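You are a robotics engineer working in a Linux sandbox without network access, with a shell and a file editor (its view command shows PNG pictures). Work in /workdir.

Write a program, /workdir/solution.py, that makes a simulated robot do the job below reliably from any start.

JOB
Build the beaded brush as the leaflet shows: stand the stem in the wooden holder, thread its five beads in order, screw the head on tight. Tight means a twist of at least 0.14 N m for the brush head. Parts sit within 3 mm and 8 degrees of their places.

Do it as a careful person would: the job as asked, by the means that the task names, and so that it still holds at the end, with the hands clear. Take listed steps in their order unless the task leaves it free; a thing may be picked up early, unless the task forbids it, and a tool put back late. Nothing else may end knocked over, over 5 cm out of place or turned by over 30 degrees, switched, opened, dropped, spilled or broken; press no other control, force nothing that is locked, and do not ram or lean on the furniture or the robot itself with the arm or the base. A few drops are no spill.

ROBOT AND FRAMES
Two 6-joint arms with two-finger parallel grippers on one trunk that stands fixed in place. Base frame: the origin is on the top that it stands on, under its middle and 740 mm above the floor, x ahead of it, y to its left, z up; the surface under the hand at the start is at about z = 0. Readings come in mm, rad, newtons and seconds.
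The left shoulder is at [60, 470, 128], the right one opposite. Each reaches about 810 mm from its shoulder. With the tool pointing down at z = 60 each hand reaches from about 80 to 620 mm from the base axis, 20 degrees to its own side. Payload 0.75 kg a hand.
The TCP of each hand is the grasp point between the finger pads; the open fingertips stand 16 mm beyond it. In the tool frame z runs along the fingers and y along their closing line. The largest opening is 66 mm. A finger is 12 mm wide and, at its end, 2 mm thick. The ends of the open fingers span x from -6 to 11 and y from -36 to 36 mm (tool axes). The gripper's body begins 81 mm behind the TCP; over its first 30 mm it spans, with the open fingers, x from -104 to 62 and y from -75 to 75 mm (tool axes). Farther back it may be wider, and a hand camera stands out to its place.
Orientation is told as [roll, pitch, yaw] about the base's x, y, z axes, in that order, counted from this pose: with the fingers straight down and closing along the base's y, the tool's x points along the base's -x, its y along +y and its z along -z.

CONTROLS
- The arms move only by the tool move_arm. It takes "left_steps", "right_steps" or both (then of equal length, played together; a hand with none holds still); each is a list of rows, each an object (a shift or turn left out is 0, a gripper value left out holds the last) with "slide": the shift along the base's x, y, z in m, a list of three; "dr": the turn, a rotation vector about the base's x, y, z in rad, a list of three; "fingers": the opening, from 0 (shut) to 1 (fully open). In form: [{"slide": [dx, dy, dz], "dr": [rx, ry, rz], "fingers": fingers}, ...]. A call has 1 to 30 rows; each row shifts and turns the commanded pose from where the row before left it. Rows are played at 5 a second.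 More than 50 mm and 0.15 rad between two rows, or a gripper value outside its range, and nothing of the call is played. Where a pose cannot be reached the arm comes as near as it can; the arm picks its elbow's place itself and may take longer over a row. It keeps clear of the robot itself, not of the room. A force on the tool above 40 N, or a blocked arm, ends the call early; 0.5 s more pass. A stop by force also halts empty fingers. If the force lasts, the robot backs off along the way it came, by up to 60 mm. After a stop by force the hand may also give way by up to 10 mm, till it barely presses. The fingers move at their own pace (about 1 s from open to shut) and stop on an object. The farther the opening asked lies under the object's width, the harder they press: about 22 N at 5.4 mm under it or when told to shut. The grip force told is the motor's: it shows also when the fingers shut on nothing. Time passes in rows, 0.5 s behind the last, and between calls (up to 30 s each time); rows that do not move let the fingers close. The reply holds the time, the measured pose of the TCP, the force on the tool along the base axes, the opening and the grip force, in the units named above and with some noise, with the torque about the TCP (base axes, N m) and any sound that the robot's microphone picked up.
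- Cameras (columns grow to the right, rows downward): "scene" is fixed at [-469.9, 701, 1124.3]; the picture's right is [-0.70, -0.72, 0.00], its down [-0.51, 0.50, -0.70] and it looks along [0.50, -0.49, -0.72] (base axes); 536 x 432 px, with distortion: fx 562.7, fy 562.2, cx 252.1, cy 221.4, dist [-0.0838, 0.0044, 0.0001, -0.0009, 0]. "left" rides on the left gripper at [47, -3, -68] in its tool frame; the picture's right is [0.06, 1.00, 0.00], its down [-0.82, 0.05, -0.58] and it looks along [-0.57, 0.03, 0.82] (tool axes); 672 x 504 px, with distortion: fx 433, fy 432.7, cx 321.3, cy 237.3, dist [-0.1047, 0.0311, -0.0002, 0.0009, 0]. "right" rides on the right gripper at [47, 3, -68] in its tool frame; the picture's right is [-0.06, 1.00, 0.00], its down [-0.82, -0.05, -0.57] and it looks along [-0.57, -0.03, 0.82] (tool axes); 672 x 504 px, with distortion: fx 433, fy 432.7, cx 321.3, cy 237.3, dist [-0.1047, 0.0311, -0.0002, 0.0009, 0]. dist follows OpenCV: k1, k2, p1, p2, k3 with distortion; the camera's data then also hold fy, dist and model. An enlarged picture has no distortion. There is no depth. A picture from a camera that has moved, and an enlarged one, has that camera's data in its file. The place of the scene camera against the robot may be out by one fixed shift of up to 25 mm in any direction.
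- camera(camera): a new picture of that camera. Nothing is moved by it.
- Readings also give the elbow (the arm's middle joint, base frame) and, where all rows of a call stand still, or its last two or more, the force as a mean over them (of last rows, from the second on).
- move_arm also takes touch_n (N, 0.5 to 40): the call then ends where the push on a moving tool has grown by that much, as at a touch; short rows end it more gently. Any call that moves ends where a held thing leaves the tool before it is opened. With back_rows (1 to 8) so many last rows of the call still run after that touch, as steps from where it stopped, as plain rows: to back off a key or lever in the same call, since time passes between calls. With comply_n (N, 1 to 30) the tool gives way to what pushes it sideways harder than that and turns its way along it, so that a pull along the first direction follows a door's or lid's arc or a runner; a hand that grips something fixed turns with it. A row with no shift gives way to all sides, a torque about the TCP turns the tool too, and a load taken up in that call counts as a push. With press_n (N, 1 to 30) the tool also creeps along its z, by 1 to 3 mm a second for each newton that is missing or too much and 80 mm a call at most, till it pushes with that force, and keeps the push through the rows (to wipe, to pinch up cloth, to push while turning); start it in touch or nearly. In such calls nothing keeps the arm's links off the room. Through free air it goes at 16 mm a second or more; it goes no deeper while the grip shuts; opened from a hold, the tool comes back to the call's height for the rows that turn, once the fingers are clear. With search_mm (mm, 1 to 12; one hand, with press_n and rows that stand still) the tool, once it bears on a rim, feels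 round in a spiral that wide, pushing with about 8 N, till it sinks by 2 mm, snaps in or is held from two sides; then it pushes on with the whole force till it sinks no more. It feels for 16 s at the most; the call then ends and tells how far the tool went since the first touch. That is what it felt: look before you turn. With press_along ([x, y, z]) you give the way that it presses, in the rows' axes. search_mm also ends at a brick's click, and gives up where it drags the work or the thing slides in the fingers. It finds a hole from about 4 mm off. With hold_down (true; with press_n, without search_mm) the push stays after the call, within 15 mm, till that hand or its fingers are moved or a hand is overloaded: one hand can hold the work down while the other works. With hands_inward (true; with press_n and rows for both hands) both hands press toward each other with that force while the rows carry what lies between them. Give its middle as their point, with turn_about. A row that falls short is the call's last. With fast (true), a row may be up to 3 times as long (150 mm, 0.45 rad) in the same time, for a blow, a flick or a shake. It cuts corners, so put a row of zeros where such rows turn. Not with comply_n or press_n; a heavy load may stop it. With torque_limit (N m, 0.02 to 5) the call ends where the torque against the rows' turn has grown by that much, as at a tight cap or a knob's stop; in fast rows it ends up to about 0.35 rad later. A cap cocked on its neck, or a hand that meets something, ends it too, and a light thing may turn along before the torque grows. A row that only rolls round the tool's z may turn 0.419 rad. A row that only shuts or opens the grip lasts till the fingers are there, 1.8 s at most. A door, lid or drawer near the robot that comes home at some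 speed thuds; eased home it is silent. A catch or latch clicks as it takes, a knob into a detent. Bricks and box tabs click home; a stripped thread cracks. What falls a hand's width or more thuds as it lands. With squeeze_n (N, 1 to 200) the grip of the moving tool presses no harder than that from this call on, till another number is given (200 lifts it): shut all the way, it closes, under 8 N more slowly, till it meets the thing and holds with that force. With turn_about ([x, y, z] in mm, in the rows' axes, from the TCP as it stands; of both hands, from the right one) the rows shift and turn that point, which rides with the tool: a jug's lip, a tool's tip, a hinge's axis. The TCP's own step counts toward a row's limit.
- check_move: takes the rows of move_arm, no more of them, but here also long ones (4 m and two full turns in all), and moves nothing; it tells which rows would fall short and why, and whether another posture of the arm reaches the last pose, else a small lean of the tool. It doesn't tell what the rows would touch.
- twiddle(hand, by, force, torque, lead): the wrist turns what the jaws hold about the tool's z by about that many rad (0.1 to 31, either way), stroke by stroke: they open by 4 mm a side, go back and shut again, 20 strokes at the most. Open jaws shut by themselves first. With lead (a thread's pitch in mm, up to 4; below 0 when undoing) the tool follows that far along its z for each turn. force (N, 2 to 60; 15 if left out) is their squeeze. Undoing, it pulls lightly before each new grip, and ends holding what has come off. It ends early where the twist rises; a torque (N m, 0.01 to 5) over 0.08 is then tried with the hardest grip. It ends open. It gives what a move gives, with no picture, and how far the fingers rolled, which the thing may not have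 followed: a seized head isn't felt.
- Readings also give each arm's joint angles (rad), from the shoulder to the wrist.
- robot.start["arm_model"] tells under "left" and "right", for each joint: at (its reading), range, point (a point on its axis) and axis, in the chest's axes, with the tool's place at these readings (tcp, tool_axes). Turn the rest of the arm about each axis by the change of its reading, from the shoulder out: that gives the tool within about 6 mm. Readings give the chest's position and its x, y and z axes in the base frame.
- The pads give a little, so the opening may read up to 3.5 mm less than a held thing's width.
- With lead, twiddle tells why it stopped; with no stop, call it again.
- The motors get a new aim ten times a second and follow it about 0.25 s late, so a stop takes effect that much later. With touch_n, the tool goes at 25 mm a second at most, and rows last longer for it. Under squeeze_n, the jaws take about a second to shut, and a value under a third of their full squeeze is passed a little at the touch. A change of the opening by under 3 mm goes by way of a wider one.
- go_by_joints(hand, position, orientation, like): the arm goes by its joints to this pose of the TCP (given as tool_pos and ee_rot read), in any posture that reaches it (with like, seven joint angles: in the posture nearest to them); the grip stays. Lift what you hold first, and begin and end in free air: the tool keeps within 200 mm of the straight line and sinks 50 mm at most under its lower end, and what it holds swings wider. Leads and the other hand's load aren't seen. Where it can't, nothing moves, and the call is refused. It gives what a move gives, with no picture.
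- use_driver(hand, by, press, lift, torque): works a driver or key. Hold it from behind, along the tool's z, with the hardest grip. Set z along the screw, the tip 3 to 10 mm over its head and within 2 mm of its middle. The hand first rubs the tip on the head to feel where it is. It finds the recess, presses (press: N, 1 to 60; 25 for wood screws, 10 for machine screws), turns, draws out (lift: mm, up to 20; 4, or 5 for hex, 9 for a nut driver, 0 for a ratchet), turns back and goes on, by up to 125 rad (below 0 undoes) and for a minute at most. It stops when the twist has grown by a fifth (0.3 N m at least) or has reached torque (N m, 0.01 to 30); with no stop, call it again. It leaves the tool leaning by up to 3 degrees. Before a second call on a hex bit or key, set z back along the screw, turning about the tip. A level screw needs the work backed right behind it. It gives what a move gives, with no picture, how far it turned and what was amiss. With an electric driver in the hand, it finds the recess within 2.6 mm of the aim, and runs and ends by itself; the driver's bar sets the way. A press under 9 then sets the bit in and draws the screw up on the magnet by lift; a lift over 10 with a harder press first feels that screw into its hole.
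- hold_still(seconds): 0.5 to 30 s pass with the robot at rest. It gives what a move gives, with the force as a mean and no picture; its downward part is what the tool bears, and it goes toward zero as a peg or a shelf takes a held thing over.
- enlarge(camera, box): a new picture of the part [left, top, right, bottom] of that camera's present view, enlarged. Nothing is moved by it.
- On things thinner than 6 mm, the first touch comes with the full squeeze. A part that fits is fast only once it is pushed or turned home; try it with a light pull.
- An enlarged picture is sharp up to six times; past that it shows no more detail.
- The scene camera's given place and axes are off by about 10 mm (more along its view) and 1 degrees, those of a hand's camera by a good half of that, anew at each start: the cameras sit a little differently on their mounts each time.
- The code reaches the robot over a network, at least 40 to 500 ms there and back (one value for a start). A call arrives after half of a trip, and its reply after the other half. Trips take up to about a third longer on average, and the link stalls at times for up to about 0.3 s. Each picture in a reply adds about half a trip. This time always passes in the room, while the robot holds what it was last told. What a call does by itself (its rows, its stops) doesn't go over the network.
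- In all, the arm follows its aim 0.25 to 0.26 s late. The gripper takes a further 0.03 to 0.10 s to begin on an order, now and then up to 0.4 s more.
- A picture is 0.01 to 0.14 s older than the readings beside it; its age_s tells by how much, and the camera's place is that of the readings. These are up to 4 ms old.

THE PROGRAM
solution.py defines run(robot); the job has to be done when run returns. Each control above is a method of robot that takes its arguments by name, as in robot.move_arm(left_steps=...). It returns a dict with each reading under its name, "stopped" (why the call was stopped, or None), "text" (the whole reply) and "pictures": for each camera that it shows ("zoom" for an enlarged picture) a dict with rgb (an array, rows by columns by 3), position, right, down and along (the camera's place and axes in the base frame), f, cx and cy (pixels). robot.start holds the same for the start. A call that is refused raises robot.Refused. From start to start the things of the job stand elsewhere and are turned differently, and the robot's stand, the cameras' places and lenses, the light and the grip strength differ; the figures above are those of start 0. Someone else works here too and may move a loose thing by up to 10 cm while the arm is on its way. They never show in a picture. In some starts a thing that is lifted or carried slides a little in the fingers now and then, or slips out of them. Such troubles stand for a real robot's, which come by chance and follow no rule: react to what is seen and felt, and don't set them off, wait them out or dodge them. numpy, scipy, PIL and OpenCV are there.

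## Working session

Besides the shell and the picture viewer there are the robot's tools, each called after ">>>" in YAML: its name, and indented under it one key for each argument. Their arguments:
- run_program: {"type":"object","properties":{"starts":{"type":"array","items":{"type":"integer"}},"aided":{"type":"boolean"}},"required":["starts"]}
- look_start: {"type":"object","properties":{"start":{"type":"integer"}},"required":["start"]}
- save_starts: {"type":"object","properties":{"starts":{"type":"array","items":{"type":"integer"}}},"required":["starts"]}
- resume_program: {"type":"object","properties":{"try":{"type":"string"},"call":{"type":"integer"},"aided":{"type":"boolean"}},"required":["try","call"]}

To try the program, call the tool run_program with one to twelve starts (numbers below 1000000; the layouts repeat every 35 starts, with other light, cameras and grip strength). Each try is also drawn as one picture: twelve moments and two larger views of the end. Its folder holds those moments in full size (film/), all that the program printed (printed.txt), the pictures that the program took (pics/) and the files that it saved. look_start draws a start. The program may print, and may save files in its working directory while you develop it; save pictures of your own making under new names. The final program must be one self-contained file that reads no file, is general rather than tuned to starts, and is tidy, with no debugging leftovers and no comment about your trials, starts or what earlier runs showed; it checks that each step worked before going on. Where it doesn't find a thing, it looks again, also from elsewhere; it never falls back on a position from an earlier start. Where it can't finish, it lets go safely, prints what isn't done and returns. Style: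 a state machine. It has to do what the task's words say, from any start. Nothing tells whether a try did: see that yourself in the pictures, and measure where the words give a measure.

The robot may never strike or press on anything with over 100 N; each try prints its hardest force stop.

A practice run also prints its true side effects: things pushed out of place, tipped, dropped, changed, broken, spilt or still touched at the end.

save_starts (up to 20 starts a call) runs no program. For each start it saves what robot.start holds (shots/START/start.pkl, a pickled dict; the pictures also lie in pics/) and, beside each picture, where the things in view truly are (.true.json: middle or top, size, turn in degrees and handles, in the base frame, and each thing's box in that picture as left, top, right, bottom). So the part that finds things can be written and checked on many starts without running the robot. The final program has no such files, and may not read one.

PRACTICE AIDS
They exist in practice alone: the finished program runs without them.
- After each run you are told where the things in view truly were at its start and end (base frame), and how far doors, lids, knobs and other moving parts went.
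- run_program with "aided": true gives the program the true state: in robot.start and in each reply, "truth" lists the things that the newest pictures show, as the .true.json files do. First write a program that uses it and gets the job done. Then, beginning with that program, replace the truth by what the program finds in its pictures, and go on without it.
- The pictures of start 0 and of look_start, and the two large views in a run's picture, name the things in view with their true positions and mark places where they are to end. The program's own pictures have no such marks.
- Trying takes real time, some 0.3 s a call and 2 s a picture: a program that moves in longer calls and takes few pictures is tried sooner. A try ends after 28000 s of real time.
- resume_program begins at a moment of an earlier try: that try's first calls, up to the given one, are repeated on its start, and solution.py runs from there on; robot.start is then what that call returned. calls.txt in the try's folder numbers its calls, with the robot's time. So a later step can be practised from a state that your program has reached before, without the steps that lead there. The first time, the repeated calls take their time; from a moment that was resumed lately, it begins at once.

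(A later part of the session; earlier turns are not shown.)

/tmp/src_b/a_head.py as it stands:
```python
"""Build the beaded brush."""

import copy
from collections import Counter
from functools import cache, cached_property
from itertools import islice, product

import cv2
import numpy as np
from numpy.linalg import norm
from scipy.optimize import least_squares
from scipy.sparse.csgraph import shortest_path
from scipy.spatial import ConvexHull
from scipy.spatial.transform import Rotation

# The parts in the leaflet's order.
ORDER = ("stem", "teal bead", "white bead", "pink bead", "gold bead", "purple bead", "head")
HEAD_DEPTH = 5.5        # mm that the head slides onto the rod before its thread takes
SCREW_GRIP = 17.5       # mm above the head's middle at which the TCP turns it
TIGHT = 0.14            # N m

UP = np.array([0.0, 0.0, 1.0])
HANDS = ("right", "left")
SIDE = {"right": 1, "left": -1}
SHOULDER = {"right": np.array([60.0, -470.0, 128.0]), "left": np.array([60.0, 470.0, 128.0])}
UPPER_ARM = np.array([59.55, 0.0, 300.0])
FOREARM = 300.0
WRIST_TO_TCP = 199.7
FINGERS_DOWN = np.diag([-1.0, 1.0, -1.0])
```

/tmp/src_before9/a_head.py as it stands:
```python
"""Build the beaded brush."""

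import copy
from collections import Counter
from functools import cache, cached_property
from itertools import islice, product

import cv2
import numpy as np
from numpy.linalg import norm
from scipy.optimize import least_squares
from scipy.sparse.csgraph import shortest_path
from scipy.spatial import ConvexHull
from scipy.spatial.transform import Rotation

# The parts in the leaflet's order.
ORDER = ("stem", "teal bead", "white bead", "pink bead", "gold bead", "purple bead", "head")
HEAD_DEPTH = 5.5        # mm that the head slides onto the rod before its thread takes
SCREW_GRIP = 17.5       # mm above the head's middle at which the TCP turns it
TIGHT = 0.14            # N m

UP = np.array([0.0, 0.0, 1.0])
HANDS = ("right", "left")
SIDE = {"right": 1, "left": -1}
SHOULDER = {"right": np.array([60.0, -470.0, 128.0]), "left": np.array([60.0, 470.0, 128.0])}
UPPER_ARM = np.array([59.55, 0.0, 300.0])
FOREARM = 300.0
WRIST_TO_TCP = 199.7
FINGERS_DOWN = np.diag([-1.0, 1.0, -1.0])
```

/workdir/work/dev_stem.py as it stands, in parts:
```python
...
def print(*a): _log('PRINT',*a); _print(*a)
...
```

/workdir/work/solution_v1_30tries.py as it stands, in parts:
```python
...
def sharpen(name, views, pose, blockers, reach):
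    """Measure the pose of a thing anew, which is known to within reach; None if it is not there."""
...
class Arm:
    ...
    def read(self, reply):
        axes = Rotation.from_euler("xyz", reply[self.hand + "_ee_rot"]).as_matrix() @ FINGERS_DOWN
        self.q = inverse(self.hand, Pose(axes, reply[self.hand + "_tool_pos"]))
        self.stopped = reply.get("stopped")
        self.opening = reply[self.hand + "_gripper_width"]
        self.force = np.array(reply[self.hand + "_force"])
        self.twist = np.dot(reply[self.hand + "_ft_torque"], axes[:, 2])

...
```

View /workdir/work/o.png

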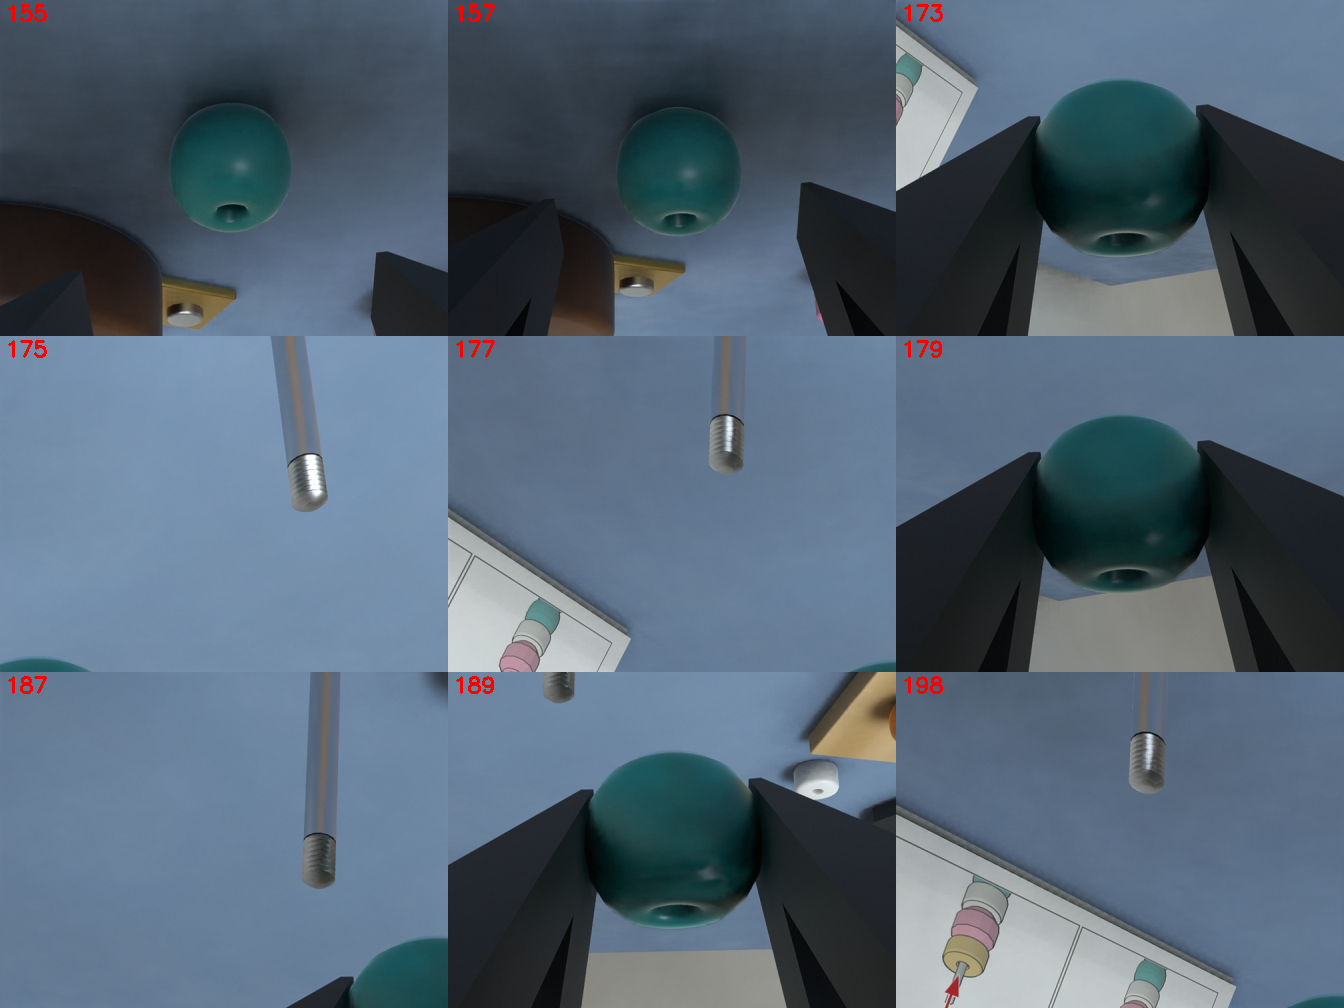

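```bash
cd /workdir && cat src/d_view.py src/e_fit.py
```

```text
# --------------------------------------------------------------------------
# Cameras and pictures
# --------------------------------------------------------------------------

class Rig:
    """What turns one arm's joint readings into true poses of its tool and camera.

    errors: six joint offsets, the shift of the arm's base and the turn of the camera on its mount.
    fingertips: the point between the fingertips, in the camera's frame.
    """

    SPREAD = np.array([0.03] * 3 + [0.06] * 3 + [6.0] * 3 + [0.01] * 3)

    def __init__(self, hand, start):
        self.hand = hand
        self.lens = start["pictures"][hand]
        tool = Pose(np.array(start["arm_model"][hand]["tool_axes"]).T, start[hand + "_tool_pos"])
        self.told_mount = tool.inverse() @ self.told_camera(self.lens)
        self.errors = np.zeros(12)
        self.fingertips = self.told_mount.local(FINGERTIPS)
        self.gains = np.ones(3)

    @staticmethod
    def told_camera(picture):
        axes = np.column_stack([picture["right"], picture["down"], picture["along"]])
        return Pose(Rotation.from_matrix(axes).as_matrix(), picture["position"])

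    def mount(self, errors=None):
        R = turn((self.errors if errors is None else errors)[9:]) @ self.told_mount.R
        return Pose(R, FINGERTIPS - R @ self.fingertips)

    def tool(self, q):
        R, p = forward(self.hand, q + self.errors[:6])[:2]
        return Pose(R, p + self.errors[6:9])

    def joints(self, pose):
        """The readings at which the tool truly has this pose."""
        return inverse(self.hand, pose.moved(-self.errors[6:9])) - self.errors[:6]

    def cameras(self, q, errors):
        """Axes and places of the camera for many readings at once."""
        R, p = forward(self.hand, q + errors[:6])[:2]
        mount = self.mount(errors)
        return R @ mount.R, p + errors[6:9] + R @ mount.p

    def balance(self, views):
        """Set the colour gains so that the table's colour comes out as (1, 1, 1)."""
        table = np.array([150, 0, 0]) + grid((150, 6), (400, 6), (0, 1))
        rgb = np.concatenate([sample(cv2.blur(view.rgb, (5, 5)), view.project(table[view.sees(table)]))
                              for view in views])
        rgb = rgb[rgb.min(1) > 40].astype(float)
        chroma = np.log(rgb[:, [0, 2]] / rgb[:, 1:2])
        centre = np.median(chroma, 0)
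        for radius in (0.2, 0.1, 0.06, 0.06):
            centre = np.median(chroma[norm(chroma - centre, axis=1) < radius], 0)
        level = np.median(rgb[norm(chroma - centre, axis=1) < 0.06, 1])
        self.gains = 1 / (level * np.exp([centre[0], 0, centre[1]]))


def ramp(x, zero, one):
    return np.clip((x - zero) / (one - zero), 0, 1)


# Warmth, green tint and brightness, from red, green and blue.
OPPONENTS = np.array([[1, 0, -1], [-0.5, 1, -0.5], [0.3, 0.5, 0.2]], np.float32)

# How well a pixel fits a colour, from the logarithms of these three against the table's.
COLOURS = {
    "teal": lambda w, t, b: ramp(t, 0.1, 0.25) * ramp(w, -0.05, -0.2),
    "purple": lambda w, t, b: ramp(t, -0.12, -0.28) * ramp(w + 0.2 * t, 0.15, 0.05),
    "pink": lambda w, t, b: ramp(t, -0.12, -0.25) * ramp(w + 0.2 * t, 0.1, 0.25) * ramp(b, -1.6, -1.2),
    "gold": lambda w, t, b: ramp(t - 0.165 * w, -0.02, 0.02) * ramp(w, 0.45, 0.75),
    "orange": lambda w, t, b: ramp(w, 1.05, 1.3) * ramp(t - 0.17 * w, 0, -0.04) * ramp(t, 0.03, 0.08),
    "wood": lambda w, t, b: ramp(w, 0.4, 0.55) * ramp(abs(t - 0.11 * w), 0.07, 0.04) * ramp(b, -1.1, -0.8),
    "brown": lambda w, t, b: ramp(w, 0.3, 0.55) * ramp(t - 0.04 * w, 0.01, -0.02) * ramp(t, -0.2, -0.12),
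    "pale": lambda w, t, b: (ramp(w + 0.25 * b.clip(0, 0.5), 0.14, 0.24) * ramp(w, 0.62, 0.5)
                             * ramp(abs(t), 0.1, 0.06) * ramp(b, -0.7, -0.3)),
    "dark": lambda w, t, b: ramp(b, -0.25, -0.6) * ramp(w, 0.05, 0.15) * ramp(w, 0.7, 0.5),
    "steel": lambda w, t, b: (ramp(w, 0.08, 0.18) * ramp(w, 0.58, 0.46) * ramp(abs(t - 0.01), 0.09, 0.05)
                              * ramp(b, -1.1, -0.7)),
    "table": lambda w, t, b: ramp(abs(w), 0.17, 0.1) * ramp(abs(t), 0.09, 0.05) * ramp(b, -1.2, -0.9),
}


def sample(image, uv):
    """Bilinear values of an image at the pixels uv[..., 2]; 0 outside."""
    flat = np.asarray(uv, np.float32).reshape(-1, 2)
    flat = np.clip(np.pad(flat, ((0, 256 - len(flat) % 256), (0, 0))), -9, 9999).reshape(-1, 256, 2)
    values = cv2.remap(image, flat, None, cv2.INTER_LINEAR).reshape((-1,) + image.shape[2:])
    return values[:uv.size // 2].reshape(uv.shape[:-1] + image.shape[2:])


class View:
    """A picture of a hand's camera, free of distortion, with the arm's readings."""

    MARGIN = 20

    def __init__(self, rig, picture, opening):
        self.rig, self.opening = rig, opening
        self.q = inverse(rig.hand, rig.told_camera(picture) @ rig.told_mount.inverse())
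        self.f = picture["f"]
        self.centre = np.array([picture["cx"], picture["cy"]], float)
        self.rgb = np.asarray(picture["rgb"], np.uint8)
        self.frame = np.ones(self.rgb.shape[:2], np.float32)
        if "dist" in picture:
            lens = np.array([[self.f, 0, self.centre[0]], [0, picture["fy"], self.centre[1]], [0, 0, 1]])
            self.centre += self.MARGIN
            ideal = np.array([[self.f, 0, self.centre[0]], [0, self.f, self.centre[1]], [0, 0, 1]])
            size = tuple(n + 2 * self.MARGIN for n in self.rgb.shape[1::-1])
            maps = cv2.initUndistortRectifyMap(lens, np.array(picture["dist"], float), None, ideal, size,
                                               cv2.CV_32FC1)
            self.rgb = cv2.remap(self.rgb, *maps, cv2.INTER_CUBIC, borderMode=cv2.BORDER_REPLICATE)
            self.frame = cv2.remap(self.frame, *maps, cv2.INTER_NEAREST)
        self.frame = cv2.erode(self.frame, np.ones((7, 7)), borderValue=0)
        self.maps = {}
        self.place()

    def place(self, tool=None):
        """Take the poses of the tool and the camera from the rig as it is now, or from a given tool."""
        self.tool = tool or self.rig.tool(self.q)
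        self.camera = self.tool @ self.rig.mount()
        self.fingers = [solid.at(self.tool @ side) for side in finger_places(self.opening)
                        for solid in (FINGER, KNUCKLE)]
        return self

    @cached_property
    def image(self):
        return cv2.GaussianBlur(self.rgb.astype(np.float32), (0, 0), 0.8) * self.rig.gains.astype(np.float32)

    @cached_property
    def colours(self):
        colours = cv2.transform(np.log(self.image + 0.04), OPPONENTS)
        coarse = colours[::8, ::8].reshape(-1, 3)
        table = coarse[COLOURS["table"](*coarse.T) > 0.5]
        if len(table) > 200:
            colours[..., 2] -= np.clip(np.median(table[:, 2]), -0.4, 0.4)
        return colours

    def likeness(self, colour):
        if colour not in self.maps:
            self.maps[colour] = COLOURS[colour](*cv2.split(self.colours)).astype(np.float32) * self.frame
        return self.maps[colour]

    def project(self, points):
        local = self.camera.local(points)
        return self.centre + self.f * local[..., :2] / np.maximum(local[..., 2:], 1.0)

    def rays(self, uv):
        xy = (np.asarray(uv, float) - self.centre) / self.f
        return unit(np.concatenate([xy, np.ones(xy.shape[:-1] + (1,))], -1)) @ self.camera.R.T

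    def on_level(self, uv, z):
        """Where the rays through these pixels meet the height z."""
        eye, rays = self.camera.p, self.rays(uv)
        return eye + rays * ((z - eye[2]) / np.minimum(rays[..., 2:], -0.02))

    def scale(self, points):
        """Pixels per mm at some points."""
        return self.f / np.maximum(self.camera.local(points)[..., 2], 1.0)

    def sees(self, points, blockers=()):
        """Which points lie in the picture, and neither behind a finger nor behind a blocker."""
        seen = sample(self.frame, self.project(points)) > 0.99
        for solid in [*self.fingers, *blockers]:
            if seen.any():
                seen[seen] = ~solid.hides(self.camera.p, points[seen], 0.6)
        return seen

    def across(self, points, tangents):
        """The pixels of some edge points, and the directions across the edges there."""
        uv = self.project(points)
        return uv, unit(self.project(points + 0.01 * tangents) - uv)[..., ::-1] * [1, -1]

    def contrast(self, points, tangents, width):
        """How clearly (0 to 1) the colours differ on the two sides of some edge points."""
        uv, normals = self.across(points, tangents)
        step = sample(self.colours, uv + width * normals) - sample(self.colours, uv - width * normals)
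        step = norm(step * [1.2, 2.0, 1.0], axis=-1)
        return step / (step + 0.25)

    def edginess(self, uv, steps):
        """How much more (-1 to 1) the colours change over some steps about these pixels than square to them."""
        across, along = (norm((sample(self.colours, uv + way) - sample(self.colours, uv - way)) * [2, 3, 1], axis=-1)
                         for way in (steps, steps[..., ::-1] * [1, -1]))
        return (across - along) / (across + along + 0.1)

    def find_edges(self, uv, normals, reach):
        """How far along the normals the clearest edge lies, within reach pixels, and how clear it is."""
        offsets = np.arange(-np.ceil(reach) - 1, np.ceil(reach) + 1.1, 0.5)
        lines = uv[:, None] + offsets[:, None] * normals[:, None]
        aside = normals[:, None, ::-1] * [1.5, -1.5]
        profile = sum(sample(self.image, lines + k * aside) for k in (-1, 0, 1)) / 3
        slope = norm((profile[:, 2:] - profile[:, :-2]) @ OPPONENTS.T * [1.2, 2.0, 1.0], axis=-1)
        slope /= profile.mean((1, 2))[:, None] + 0.15
        offsets, rows = offsets[1:-1], np.arange(len(uv))
        peak = (slope[:, 1:-1] >= slope[:, :-2]) & (slope[:, 1:-1] > slope[:, 2:])
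        best = (peak * slope[:, 1:-1] * np.exp(-0.7 * (offsets[1:-1] / reach) ** 2)).argmax(1) + 1
        before, top, after = (slope[rows, best + k] for k in (-1, 0, 1))
        fine = np.clip(0.25 * (after - before) / np.maximum(2 * top - before - after, 1e-6), -0.25, 0.25)
        return offsets[best] + fine, top / (top + 0.03) * peak[rows, best - 1]
# --------------------------------------------------------------------------
# Fitting shapes to pictures
# --------------------------------------------------------------------------

def shown_edges(view, shape, pose, blockers=(), above=-np.inf, count=80):
    """The edge points of a shape that a view shows, with their tangents, in the base frame."""
    points, tangents = shape.edges(pose.local(view.camera.p), count)
    points, tangents = pose.place(points), tangents @ pose.R.T
    seen = view.sees(points, blockers) & (points[:, 2] > above)
    return points[seen], tangents[seen]


def grid(*axes):
    """All points of a grid, from (reach, step) for each axis."""
    marks = [np.arange(-int(reach / step), int(reach / step) + 1) * step for reach, step in axes]
    return np.stack(np.meshgrid(*marks, indexing="ij"), -1).reshape(-1, len(axes))


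def best_by_edges(views, shape, pose, shifts, width=0.4, **limits):
    """The pose with the one of these shifts at which its edges show best; and their score, up to 1."""
    total, count = np.zeros(len(shifts)), 12
    for view in views:
        points, tangents = shown_edges(view, shape, pose, count=48, **limits)
        if len(points):
            reach = max(1.3, width * view.scale(pose.p))
            total += view.contrast(points + shifts[:, None], tangents, reach).sum(1)
            count += len(points)
    return pose.moved(shifts[total.argmax()] * (total.max() > 0)), total.max() / count


def best_of(fits, count=1):
    """The best of some pairs (pose, score)."""
    return sorted(fits, key=lambda fit: -fit[1])[:count]


def cube(reach, step):
    return grid(*[(reach, step)] * 3)


def refine(views, shape, pose, spread, reaches=(1.2, 0.8, 0.5, 0.35), **limits):
    """Move a pose till the shape's edges lie on those in the views.

    spread says how far it may be expected to go: three shifts and three turns in the base frame.
    Returns the pose and the share of its edges that were found.
    """
    first, weights, share = pose, 1 / np.square(np.maximum(spread, 1e-6)), 0.0
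    for reach in reaches:
        rows, gaps, clear, noise = [], [], [], []
        for view in views:
            points, tangents = shown_edges(view, shape, pose, **limits)
            if len(points) < 5:
                continue
            uv, normals = view.across(points, tangents)
            scale = view.scale(points)
            offsets, clearness = view.find_edges(uv, normals, max(2.0, reach * scale.mean()))
            depthwise = -(normals * (uv - view.centre)).sum(1) / view.f
            across = np.column_stack([normals, depthwise]) @ view.camera.R.T
            rows.append(np.hstack([across, np.cross(points - pose.p, across)]))
            gaps.append(offsets / scale)
            clear.append(clearness)
            noise.append(np.hypot(0.6 / scale, 0.25 * reach))
        if not rows:
            return pose, 0.0
        rows, gaps, clear, noise = (np.concatenate(x) for x in (rows, gaps, clear, noise))
        gone, step = np.r_[pose.p - first.p, turn_vector(pose.R @ first.R.T)], np.zeros(6)
        for tolerance in (4.0, 2.5, 1.5, 1.5):
            trust = clear / (1 + ((gaps - rows @ step) / (tolerance * noise)) ** 2) ** 2
            weighted = rows.T * (0.2 * trust / noise ** 2)
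            step = np.linalg.solve(weighted @ rows + np.diag(weights), weighted @ gaps - weights * gone)
        pose, share = Pose(turn(step[3:]) @ pose.R, pose.p + step[:3]), trust.mean()
    return pose, share


def made_to_agree(views, shape, pose, blockers):
    """Copies of views, each with its camera shifted a little so that it shows the shape at this pose."""
    copies = []
    for view in views:
        shifts = grid((2, 0.25), (2, 0.25)) @ turn_onto(UP, unit(pose.p - view.camera.p))[:, :2].T
        own = best_by_edges([view], shape, pose, shifts, blockers=blockers)[0]
        copies.append(copy.copy(view))
        copies[-1].camera = view.camera.moved(pose.p - own.p)
    return copies


def bore_shades(views, shape, pose):
    """How much darker a bead's bore is than the face round it, in the views that look into it but not through."""
    shades = []
    for view in views:
        eye = pose.local(view.camera.p)
        mouth = np.sign(eye[2]) * (shape.high - 0.4)
        if shape.bore and 0.28 < abs(unit(eye - mouth * UP)[2]) < 0.93:
            bore, face = sample(view.colours, view.project(pose.place(rings([(1.3, mouth), (4.2, mouth)], 12))))[..., 2]
            shades.append(np.clip(np.median(face) - bore.mean(), -0.5, 1.5))
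    return shades


def blobs(view, colour):
    """Middles and areas of the patches of a colour, and how much paper lies round each."""
    mask = cv2.morphologyEx(np.uint8(view.likeness(colour) > 0.5), cv2.MORPH_CLOSE, np.ones((3, 3)))
    mask = cv2.morphologyEx(mask, cv2.MORPH_OPEN, np.ones((3, 3)))
    found = []
    for contour in cv2.findContours(mask, cv2.RETR_CCOMP, cv2.CHAIN_APPROX_SIMPLE)[0]:
        hull = cv2.convexHull(contour)
        moments = cv2.moments(hull)
        if moments["m00"] > 25 and cv2.contourArea(contour, oriented=True) < 0:
            middle = np.array([moments["m10"], moments["m01"]]) / moments["m00"]
            around = middle + 1.8 * np.sqrt(moments["m00"] / np.pi) * rings([(1, 0)], 24)[0, :, :2]
            found.append((middle, moments["m00"], sample(view.likeness("pale"), around).mean()))
    return found


def sightings(view, colour, height, area, sizes=(0.25, 2.0)):
    """Pixels and places of the patches that could be a thing of about this area (mm2) at this height."""
    found = []
    for middle, pixels, paper in blobs(view, colour):
        place = view.on_level(middle, height)
        slant = view.rays(middle) @ view.camera.axis
        size = pixels * slant / view.scale(place) ** 2 / area
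        if sizes[0] < size < sizes[1] and paper < 0.65 and on_table(place):
            found.append((middle, place))
    return found


def on_table(place):
    return -130 < place[0] < 680 and abs(place[1]) < 560


def colour_match(views, shape, axes, places, blockers=(), doubt=0.3):
    """For many poses of a shape: how well (up to 1) all its colours show in the views.

    doubt counts as so many views against each pose, which weighs down those that are seen little.
    """
    fit, shown = np.zeros((2, len(shape.skin), len(places)))
    for view in views:
        ends = places + 0.7 * shape.high * axes[:, :, 2]
        rows = np.nonzero(view.sees(places, blockers) | view.sees(ends, blockers))[0]
        if not len(rows):
            continue
        R, p = axes[rows].transpose(0, 2, 1), places[rows, None]
        for i, (colour, skin) in enumerate(shape.skin.items()):
            points = skin[:, 0] @ R + p
            facing = ((skin[:, 1] @ R) * unit(view.camera.p - points)).sum(-1)
            weight = facing * (facing > 0.25)
            weight /= weight.sum(1, keepdims=True) + 1e-9
            weight[weight > 0] *= view.sees(points[weight > 0], blockers)
            likeness = sample(view.likeness(colour), view.project(points))
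            if len(shape.skin) == 1:
                ring = rings([(1.3 * np.hypot(shape.radius, 0.5 * shape.high), 0)], 16)[0] @ view.camera.R.T
                likeness -= sample(view.likeness(colour), view.project(p + ring)).mean(1, keepdims=True)
            fit[i, rows] += (weight * likeness).sum(1)
            shown[i, rows] += weight.sum(1)
    return np.exp(np.log((fit / (shown + doubt)).clip(0.01)).mean(0))


def find_fingertips(views):
    """Measure where the camera sits against the fingertips, which show alike in all these views."""
    view = copy.copy(views[0])
    view.image = np.mean([each.image for each in views], 0)
    view.colours = cv2.transform(np.log(view.image + 0.04), OPPONENTS)
    view.fingers = []
    edges = finger_edges(view.opening)
    pose = view.tool
    for reach, step in ((21, 1.4), (2, 0.4)):
        pose = best_by_edges([view], edges, pose, cube(reach, step), width=step)[0]
    pose, share = refine([view], edges, pose, [3] * 3 + [0.01] * 3)
    if share > 0.4:
        view.rig.fingertips = view.camera.local(pose.place(FINGERTIPS))
    return share > 0.4


def adjust(rigs, marks):
    """Find the rigs' errors from marks seen in many views.

    marks: {name: (place, heights that it may have, [(view, pixel), ...])}. Returns their places.
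    """
    names = list(marks)
    seen = [(i, view, uv) for i, name in enumerate(names) for view, uv in marks[name][2]]
    groups = []
    for rig in rigs:
        own = [(i, view.q, (uv - view.centre) / view.f) for i, view, uv in seen if view.rig is rig]
        groups.append([np.array(column) for column in zip(*own)])

    def misses(x):
        places, out = x[24:].reshape(-1, 3), []
        for rig, errors, group in zip(rigs, x[:24].reshape(2, 12), groups):
            if group:
                R, p = rig.cameras(group[1], errors)
                local = np.einsum("nji,nj->ni", R, places[group[0]] - p)
                out.append(((local[:, :2] / local[:, 2:] - group[2]) / 0.0015).ravel())
        heights = [min(abs(place[2] - z) for z in marks[name][1]) for name, place in zip(names, places)]
        return np.concatenate([*out, np.array(heights) / 0.7])

    def residuals(x, tolerance):
        miss = misses(x)
        return np.r_[np.sign(miss) * tolerance * np.sqrt(np.log1p((miss / tolerance) ** 2)), x[:24] / spread[:24]]

    x = np.concatenate([rig.errors for rig in rigs] + [marks[name][0] for name in names])
    spread = np.r_[Rig.SPREAD, Rig.SPREAD, np.full(3 * len(names), 10.0)]
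    for tolerance in (30, 6, 1.5):
        x = least_squares(residuals, x, x_scale=spread, args=(tolerance,), max_nfev=30, ftol=1e-4).x
    for rig, errors in zip(rigs, x[:24].reshape(2, 12)):
        rig.errors = errors
    return dict(zip(names, x[24:].reshape(-1, 3)))
```

```bash
cd /workdir && cat > work/t86.py <<'E'
import glob,re,numpy as np
np.set_printoptions(suppress=True,precision=1,linewidth=200)
rows=[]
for f in sorted(glob.glob('/workdir/runs/0[34]*/log.txt')):
    L=open(f).read().split('\n'); insp=None; out=[]; state=None
    for l in L:
        m=re.match(r'([A-Z_]+) \[(.*) (left|right)\]',l)
        if m:
            state=m.group(1)
            if state=='PLAN': insp=m.group(3)
            hand=m.group(3)
        m=re.match(r'\s+sharpen #\d+ (.*?) d\[(.*?)\]',l)
        if m and state=='APPROACH' and insp!=hand: out.append(hand[0]+str(np.array(m.group(2).split(),float)))
        if re.match(r'\s+sharpen.*NONE',l) and state=='APPROACH' and insp!=hand: out.append(hand[0]+'NONE')
    if out: print(f.split('/')[3],' '.join(out[:5]))
E
python3 work/t86.py
```

```text
030_start44 r[ 0.9  4.5 -2.7] r[ 1.2  2.  -2.1]
030_start48 r[-1.3 -2.6  2.1] r[-1.  -1.7 -1.8]
030_start51 l[-1.2  1.7 -3.1] r[ 1.1 -1.3 -1.8]
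030_start55 l[ 0.7 -0.7 -1.7] r[-0.2  0.3 -2.1]
030_start56 l[2.3 6.5 0.7] r[-3.3 -7.  -5.4] l[2.8 7.3 0.3]
032_start57 l[ 0.1 -0.2 -3.7] l[ 0.1 -0.9 -2.5] l[ 0.5 -0.8 -4.4]
032_start61 l[-0.4 -1.5 -1.3] r[-0.1  1.6 -1.9]
032_start64 l[-2.3  6.8  2.2] r[ 1.9 -4.1 -3.4] r[ 2.3 -4.4 -0.7]
033_start66 r[-1.3 -2.2 -1.3]
033_start67 r[ 0.8  1.5 -0.2]
033_start69 l[ 0.9  1.8 -1.1] l[-0.5  3.1 -1.3]
033_start70 l[-0.6  2.7 -3.3]
033_start87 r[ 0.7  0.5 -2.8]
033_start93 r[-0.5 -2.8  0.8]
034_start105 l[ 0.6  4.  -3.3]
034_start132 r[ 0.2 -3.4  1.9] l[ 0.6  4.6 -0.3]
034_start133 r[-1.  -4.4  1. ] l[0.8 4.6 1.4] l[-0.6  6.9  1.3]
034_start135 l[-0.1  1.   0.9]
034_start138 r[-0.9  0.1 -0.5]
035_start141 r[ 3.6 -3.1 -1.1] l[-4.2  2.7 -1.3]
035_start142 l[ 1.8  0.7 -3.1] l[ 1.1 -0.4 -5.4]
035_start143 r[-3.2  0.7 -3.7] r[-4.2  1.8 -5.1] r[-3.8  2.1 -5.5] r[-2.6  2.  -4.8]
035_start145 r[-0.7  1.5 -2.1]
035_start147 l[ 1.   0.5 -5. ] r[-2.1 -0.3 -1.5]
036_start149 r[-0.5  1.9 -4.6] r[ 0.7  0.6 -3.5]
036_start153 r[-2.8 -3.6  1.3] r[-1.  -2.1 -1.9]
037_start152 l[-1.4  3.6 -3.1]
038_start161 r[-3.7 -6.2 -7.4]
038_start162 l[ 0.1 -0.5 -2.3]
039_start191 l[-0.6  2.1 -0.1]
040_start191 l[-1.1  2.   0.3]
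041_start175 l[-2.9  2.3 -1.7] l[-1.4  1.4 -2.5]
041_start191 l[-0.5  2.3 -1.5] r[ 1.  -2.2 -0.2]
041_start198 r[ 0.5 -0.4 -2.7]
041_start203 r[-1.1 -3.6 -0.7] l[1.5 4.4 0.9] l[-0.2  4.9 -1.1]
041_start208 r[-1.1 -1.  -3.1] l[ 0.6  0.5 -0.4]
047_start1026 r[  0.8 -10.2  -2.6] r[-1.2 -6.8 -4.5] l[ 0.4  7.9 -1.4] l[ 0.1  8.5 -2.5]
```

```bash
cd /workdir && cat src/g_plan.py; cat src/a_head.py
```

```text
# --------------------------------------------------------------------------
# Planning
# --------------------------------------------------------------------------

JOINT_RANGES = np.array([(-2.9, 2.9), (-1.7, 1.15), (0.5, 3.0), (-2.4, 2.4), (0.22, 2.12), (-2.95, 2.95)])


def balls_in(solid, size=27.0):
    """Balls (x, y, z, radius) that cover a box, all but its very corners."""
    low, high = solid.corners.min(0), solid.corners.max(0)
    counts = np.ceil((high - low) / size).astype(int)
    cell = (high - low) / counts
    return [(*(low + (np.array(index) + 0.5) * cell), 0.44 * norm(cell)) for index in np.ndindex(*counts)]


def hand_balls(opening):
    """Balls that cover the gripper; those of the fingers shrink to points at their ends."""
    finger = balls_in(KNUCKLE)
    for back in (0, 4, 9, 15, 22, 30, 40, 50, 61):
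        section = FINGER.corners[:4] + back / 61 * (FINGER.corners[4:] - FINGER.corners[:4])
        finger += [(*point, 0.07 * back) for point in (*section, *loop(section).mean(1))]
    finger = np.array(finger) + [0, opening / 2, 0, 0]
    return np.vstack([finger, finger * [1, -1, 1, 1], *map(balls_in, HOUSING)])


def load_balls(name, hold):
    """Balls that cover a held part."""
    shape = SHAPES[name]
    balls = [(z, shape.radius + 2) for z in np.linspace(shape.low + 6, shape.high - 6, 5)]
    balls += [(z, 5) for z in np.arange(22, STEM_TIP, 7) if name == "stem"]
    return np.array([(*hold.place([0, 0, z]), radius) for z, radius in balls])


class Room:
    """The free space that an arm has among some solids, with its fingers at an opening and with a load."""

    MARGIN = 12.0

    def __init__(self, arm, solids, opening, load=np.zeros((0, 4))):
        self.arm, self.solids = arm, solids
        self.balls = np.vstack([hand_balls(opening), load])

    def gaps(self, q):
        """For joint angles q[n, 6]: the gaps to the table and to each solid, up to 30 mm."""
        errors = self.arm.rig.errors
        R, p, wrist, elbow = forward(self.arm.hand, np.array(q) + errors[:6])
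        forearm = elbow[:, None] + np.linspace(0, 1, 9)[:, None] * (wrist - elbow)[:, None]
        points = np.concatenate([self.balls[:, :3] @ R.transpose(0, 2, 1) + p[:, None], forearm], 1) + errors[6:9]
        radii = np.r_[self.balls[:, 3], np.full(9, 48.0)]
        gaps = np.full((len(points), 1 + len(self.solids)), 30.0)
        gaps[:, 0] = (points[..., 2] - radii).min(1).clip(max=30)
        low, high = (points - radii[:, None]).min(1) - 30, (points + radii[:, None]).max(1) + 30
        for i, solid in enumerate(self.solids, 1):
            near = np.all((low < solid.corners.max(0)) & (high > solid.corners.min(0)), 1)
            if near.any():
                distances = np.maximum(solid.distance(points[near].reshape(-1, 3)).reshape(near.sum(), -1),
                                       norm(points[near] - solid.middle, axis=2) - solid.size)
                gaps[near, i] = (distances - radii).min(1).clip(max=30)
        return gaps

    def joints(self, pose):
        """The joint angles for a pose, or None if they are out of range."""
        q = self.arm.rig.joints(pose)
        return q if np.all((q > JOINT_RANGES[:, 0]) & (q < JOINT_RANGES[:, 1])) else None

    def cost(self, poses, least=0.8):
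        """How awkward it is to go through some poses; infinite if that can't be done."""
        q = [self.joints(pose) for pose in poses]
        if any(each is None for each in q) or abs(np.diff(q, axis=0)).max(initial=0) > 1.2:
            return np.inf
        q, gaps = np.array(q), self.gaps(q).min(0)
        if gaps.min() < least:
            return np.inf
        strain = (0.4 * q[:, 3] ** 2 + 0.05 * q[:, 5] ** 2 + 3 * ramp(q[:, 2], 1.1, 0.5) ** 2
                  + 3 * ramp(q[:, 4], 0.6, 0.22) ** 2 + 2 * ramp(q[:, 2], 2.6, 3.0) ** 2)
        return strain.max() + 8 * np.exp(-gaps[1:] / 4).sum()

    def route(self, goal):
        """Joint angles that lead from where the arm is to a pose without touching anything, or None."""
        ends = [self.arm.q, self.joints(goal)]
        if ends[1] is None:
            return None
        places, tight = forward(self.arm.hand, ends)[1], self.gaps(ends).min(1)
        nodes = ends + [q for end in ends for q in self.lifts(end) if q is not None]
        nodes += [q for end in (0, 1) for q in self.lifts(np.r_[ends[end][:3], ends[1 - end][3:]]) if q is not None]
        p = forward(self.arm.hand, nodes)[1]
        lengths = 40 + norm(p[:, None] - p, axis=2) + 60 * norm(np.array(nodes)[:, None] - nodes, axis=2)

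        @cache
        def free(a, b):
            q = np.linspace(nodes[a], nodes[b], int(lengths[a, b] / 10) + 2)
            away = norm(forward(self.arm.hand, q)[1][:, None] - places, axis=2)
            return np.all(self.gaps(q).min(1) >= (tight - 0.5 + 0.1 * away).min(1).clip(max=self.MARGIN))

        while True:
            before = shortest_path(np.where(np.isinf(lengths), 0, lengths), indices=0, return_predecessors=True)[1]
            if before[1] < 0:
                return None
            path = [1]
            while path[0]:
                path.insert(0, before[path[0]])
            blocked = next((step for step in zip(path, path[1:]) if not free(*step)), None)
            if not blocked:
                return [nodes[i] for i in path[1:]]
            lengths[blocked] = np.inf

    def lifts(self, q):
        """Postures above one: straight up, back along the fingers and towards the shoulder."""
        tool = self.arm.rig.tool(q)
        inward = unit((SHOULDER[self.arm.hand] - tool.p) * [1, 1, 0])
        shifts = [40 * UP, -50 * tool.axis, 100 * UP, 70 * UP + 80 * inward, 160 * UP + 40 * inward,
                  (250 - tool.p[2]) * UP + 120 * inward]
        return [self.joints(tool.moved(shift)) for shift in shifts]


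def outlooks(world, arm, name):
    """Tool poses from which the camera sees a thing well, from different sides; and the cost of the first three."""
    point, room = world.poses[name].p, Room(arm, world.solids(), 66)
    blockers, mount, options = world.blockers([name]), arm.rig.mount(), []
    skin = world.poses[name].place(SHAPES[name].solid.corners)
    for yaw in np.arange(0, 2 * np.pi, np.pi / 12):
        for pitch, distance, extra in ((0.15, 0, 0), (0.4, 0, 0.5), (-0.15, 10, 1), (0.15, 50, 1.5), (0.5, 70, 2)):
            R = hand_axes(yaw, pitch)
            tool = Pose(R, point - R @ mount.axis * (50 + 1.5 * SHAPES[name].high + distance))
            cost = room.cost([tool], least=8) + extra
            if cost < np.inf:
                hidden = np.any([solid.hides((tool @ mount).p, skin) for solid in blockers], 0)
                options.append((cost + 8 * hidden.mean(), yaw, tool))
    chosen = []
    for _ in range(9 if options else 0):
        chosen.append(min(options, key=lambda option: option[0] + sum(
            6 * ramp(abs(wrap(option[1] - other[1])), 0.8, 0.0) for other in chosen)))
    chosen[:3] = sorted(chosen[:3], key=lambda option: wrap(option[1] - chosen[0][1]))
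    return [tool for _, _, tool in chosen], sum(cost for cost, _, _ in chosen[:3]) if chosen else np.inf


class Seat:
    """Where a part belongs: its lower end goes in at mouth, and down from there by depth."""

    def __init__(self, name, holder):
        self.name, self.holder = name, holder
        foot = SHAPES["holder"].high - SOCKET_DEPTH - SHAPES["stem"].low
        if name == "stem":
            self.mouth, self.depth = holder.p + SHAPES["holder"].high * UP, SOCKET_DEPTH
            self.spins = np.arctan2(holder.R[1, 0], holder.R[0, 0]) + np.arange(6) * np.pi / 3
        else:
            below = sum(SHAPES[other].high - SHAPES[other].low for other in ORDER[1:ORDER.index(name)])
            self.mouth = holder.p + (foot + STEM_TIP) * UP
            self.depth = HEAD_DEPTH if name == "head" else STEM_TIP - SHAPES["stem"].high - below
            self.spins = np.arange(24) * np.pi / 12

    def part(self, spin, height):
        """The part's pose with its lower end at some height over the mouth."""
        return Pose(about(2, spin), self.mouth + (height - SHAPES[self.name].low) * UP)

    def takes(self, pose):
        """Whether a part with this pose sits on the seat."""
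        off, lean = pose.p - self.part(0, -self.depth).p, 0.12 if self.name == "stem" else 0.3
        return norm(off[:2]) < 9 and abs(off[2]) < 5 and norm(pose.axis[:2]) < lean

    def tool(self, hold, spin, height):
        return self.part(spin, height) @ hold.inverse()

    def outlooks(self, arm, hold, spin):
        """Two tool poses from which the camera sees the mouth on either side of the held part."""
        tool, eye, load = self.tool(hold, spin, 18), arm.rig.mount().p, SHAPES[self.name].solid.at(hold)
        distance = np.clip((self.mouth - tool.place(eye))[2] / min((tool.R @ CLEAR_SIGHT)[2], -0.05), 115, 165)
        poses = []
        for side in (1, -1):
            spots = (eye + distance * CLEAR_SIGHT) * [1, 0, 1] + side * np.arange(26, 85, 4)[:, None] * [0, 1, 0]
            poses.append(Pose(tool.R, self.mouth - tool.R @ spots[load.hides(eye, spots, 4.0).argmin()]))
        return poses

    def best_spin(self, arm, solids, hold, opening, tried=()):
        """The least cost of fitting the part as it is held, and the turn about the upright for that."""
        room, costs = Room(arm, solids, opening), []
        if hold.axis @ CLEAR_SIGHT > -0.05:
            return np.inf, 0.0
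        for spin in self.spins:
            seated = self.tool(hold, spin, -self.depth)
            poses = [*self.outlooks(arm, hold, spin), self.tool(hold, spin, 12),
                     self.tool(hold, spin, -self.depth / 2), seated, *backed_off(seated)]
            costs.append(room.cost(poses, least=2) + 2 * ramp(abs(wrap(spin - np.array(tried))), 0.5, 0).sum())
        return min(costs), self.spins[np.argmin(costs)]


def backed_off(tool):
    """The poses on the way back from a grip, along the fingers."""
    return [tool.moved(-distance * tool.axis) for distance in (10, 25, 55)]


class Grip:
    """A way to take a part: the arm, the tool's pose, the fingers' opening and the part's pose in the hand.

    fits: whether the part can be brought to its seat with this grip.
    """

    def __init__(self, arm, tool, opening, part):
        self.arm, self.tool, self.opening = arm, tool, opening
        self.hold, self.fits = tool.inverse() @ part, False


def grip_poses(name, pose):
    """Tool poses that grip a part where it lies, each with the part's pose, the kind of grip and a cost."""
    shape = SHAPES[name]
    heights = {"stem": (9.0, -4.0), "head": (5.0, -8.0, -19.0)}.get(name, (0.0,))
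    slants = (0.5, 0.7, 0.9, 1.0, 1.1, 1.3, 1.55, 1.8, 2.1, -1.55, -1.9)
    if name != "stem":
        slants = (0.4, 0.6, 0.25, 0.8, 0.0, 1.0, -0.2, 1.2, -0.4, 1.4, -0.6, 1.6, -0.85, 1.85, -1.1, 2.1,
                  2.35, -2.1, -2.35)
    spins = np.arange(24) * np.pi / 12
    if shape.period:
        spins = np.arange(0, 2 * np.pi - 0.01, np.pi / 6 if pose.axis[2] < 0.5 else shape.period) + np.pi / 6
    parts = (pose, pose @ FLIP) if "bead" in name else (pose,)
    for part, height, slant, spin in product(parts, heights, slants, spins):
        R = part.R @ hand_axes(spin, slant)
        if R[2, 2] < -0.55 and abs(R[2, 1]) < 0.45:
            cost = 0.5 * slants.index(slant) + 2 * heights.index(height) + 6 * abs(R[2, 1])
            yield Pose(R, part.place([0, 0, height]) - R @ PAD), part, (height, slant), cost


def grips(world, arms, name):
    """The ways to take a part, best first. Those after which it has to be taken anew come last."""
    pose, shape = world.poses[name], SHAPES[name]
    seat, others, options = Seat(name, world.poses["holder"]), world.solids([name]), []
    for arm in arms:
        fitting = {}
        rooms = {2 * shape.radius + spare: Room(arm, others, 2 * shape.radius + spare) for spare in (18, 8)}
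        for tool, part, kind, cost in grip_poses(name, pose):
            ways = [(np.inf, None)]
            for narrow, (opening, room) in enumerate(rooms.items()):
                tips = np.vstack([(tool @ side).place(FINGER.corners[:4]) for side in finger_places(opening)])
                rise = max(shape.lowest(pose) + 1.3 - tips[:, 2].min(), 0)
                grip = Grip(arm, tool.moved(rise * UP), opening, part)
                if rise < 4.5:
                    poses = [grip.tool, *backed_off(grip.tool), grip.tool.moved(35 * UP)]
                    ways.append((narrow + room.cost(poses), grip))
            tightness, grip = min(ways, key=lambda way: way[0])
            if grip:
                if kind not in fitting:
                    fitting[kind] = seat.best_spin(arm, others, grip.hold, grip.opening)[0]
                grip.fits = fitting[kind] < np.inf
                options.append((cost + tightness + min(fitting[kind], 30), grip))
    return [grip for _, grip in sorted(options, key=lambda option: option[0])]


def drag_way(world, arms, name):
    """An arm, a tool pose with the fingertips on top of a part, and a shift that draws it into the open.

    None if there is no such way, or if the part would topple.
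    """
    pose, others = world.poses[name], world.solids([name])
    if "bead" not in name and pose.axis[2] > 0.5:
        return None
    top = np.r_[pose.p[:2], pose.place(SHAPES[name].corners)[:, 2].max()]
    tools = [Pose(R, top - R @ FINGERTIPS) for yaw in np.arange(12) * np.pi / 6
             for R in (hand_axes(yaw, pitch) for pitch in (0.15, 0.45, -0.2))]
    rooms = [Room(arm, others, 40) for arm in arms]

    def openness(shift):
        way = top + np.linspace(0.2, 1, 5)[:, None] * shift - 5 * UP
        return -np.mean(1 / np.min([solid.distance(way) for solid in others], 0).clip(1))

    for shift in sorted(45 * about(2, np.arange(16) * np.pi / 8)[:, :, 0], key=openness, reverse=True)[:6]:
        costs = {(room.arm, tool): room.cost([*backed_off(tool), tool.moved(5 * UP), tool.moved(shift + 5 * UP)])
                 for room in rooms for tool in tools}
        if min(costs.values()) < np.inf:
            return *min(costs, key=costs.get), shift
    return None


def free_spot(world, arms, grip, name, rested, tried):
    """A tool pose that sets a held part down on a free spot near the holder, upright or as it rested; or None.

    If that can be done, the part is set down away from the places tried, and so that the next grip can fit it.
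    """
    others, room, later = world.solids([name]), Room(grip.arm, world.solids([name]), grip.opening), World()

    def clear(points):
        return np.min([solid.distance(points) for solid in others], 0)

    def cost(pose):
        tool = pose @ grip.hold.inverse()
        if clear(load_balls(name, pose)[:, :3]).min() < 20:
            return np.inf
        return room.cost([tool.moved(UP), tool.moved(35 * UP), *backed_off(tool)], least=0.5)

    def poses():
        spots = [250, 0, 5] + grid((180, 30), (330, 30), (0, 1))
        merit = (clear(spots).clip(max=75) - 0.1 * norm(spots - world.poses["holder"].p, axis=1)
                 - sum(40 * ramp(norm(spots - place, axis=1), 120, 40) for place in tried))
        for R, (x, y, _) in product([np.eye(3), rested.R], spots[np.argsort(-merit)[:50]]):
            z = -SHAPES[name].lowest(Pose(R, np.zeros(3)))
            turned = [Pose(about(2, yaw) @ R, [x, y, z]) for yaw in np.arange(12) * np.pi / 6]
            yield from (pose for pose in sorted(turned, key=cost) if cost(pose) < 6)

    def handy(pose):
        later.poses = {**world.poses, name: pose}
        return any(other.fits for other in grips(later, arms, name))

    pose = next(filter(handy, islice(poses(), 150)), None) or next(poses(), None)
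    return pose and pose @ grip.hold.inverse()


class Turning:
    """How an upright hand gets round the head at a place, and how far it can roll there."""

    def __init__(self, world, arm, place):
        self.arm, self.place = arm, place
        self.inward = unit((SHOULDER[arm.hand] - place) * [1, 1, 0])
        self.middle = np.arctan2(-self.inward[1], -self.inward[0])
        room, self.span = Room(arm, world.solids(["head"]), 50), []
        for side in (1, -1):
            turns = np.arange(15) * 0.2
            free = np.cumprod([room.cost([self.tool(side * angle)], least=6) < np.inf for angle in turns])
            self.span.append(side * (turns * free).max())

    def tool(self, angle=0.0, back=0.0, aside=0.0):
        """The tool's pose, turned anticlockwise from its middle, and drawn back towards the shoulder."""
        return Pose(hand_axes(self.middle + angle), self.place + back * self.inward + aside * np.cross(UP, self.inward))
"""Build the beaded brush: stand the stem in its holder, thread the five beads, screw the head on tight.

Both hands first look over the table. Their pictures correct the arms' readings and give the rough
place of every thing. Then, for each part in the leaflet's order, the program

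  1. fits the part's shape to close pictures from three sides,
  2. chooses an arm and a grip that are free of all else, measures again on the way in, and takes it,
  3. measures how it lies in the fingers, and where the socket or the rod's tip is,
  4. lowers it by feel, lets go, and sees that it sits where it belongs.

At last an upright hand turns the head, stroke by stroke, till the twist is well over what counts as tight.
A part that is missed, moved or lost is looked for again. The states are the methods of Job.

Lengths are in mm and angles in rad; poses are in the base frame unless told otherwise.
"""

import copy
from collections import Counter
from functools import cache, cached_property
from itertools import islice, product

import cv2
import numpy as np
from numpy.linalg import norm
from scipy.optimize import least_squares
from scipy.sparse.csgraph import shortest_path
from scipy.spatial import ConvexHull
from scipy.spatial.transform import Rotation

# The parts in the leaflet's order.
ORDER = ("stem", "teal bead", "white bead", "pink bead", "gold bead", "purple bead", "head")
HEAD_DEPTH = 5.5        # mm that the head slides onto the rod before its thread takes
SCREW_GRIP = 17.5       # mm above the head's middle at which the TCP turns it
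TIGHT = 0.14            # N m

UP = np.array([0.0, 0.0, 1.0])
HANDS = ("right", "left")
SIDE = {"right": 1, "left": -1}
SHOULDER = {"right": np.array([60.0, -470.0, 128.0]), "left": np.array([60.0, 470.0, 128.0])}
UPPER_ARM = np.array([59.55, 0.0, 300.0])
FOREARM = 300.0
WRIST_TO_TCP = 199.7
FINGERS_DOWN = np.diag([-1.0, 1.0, -1.0])
```

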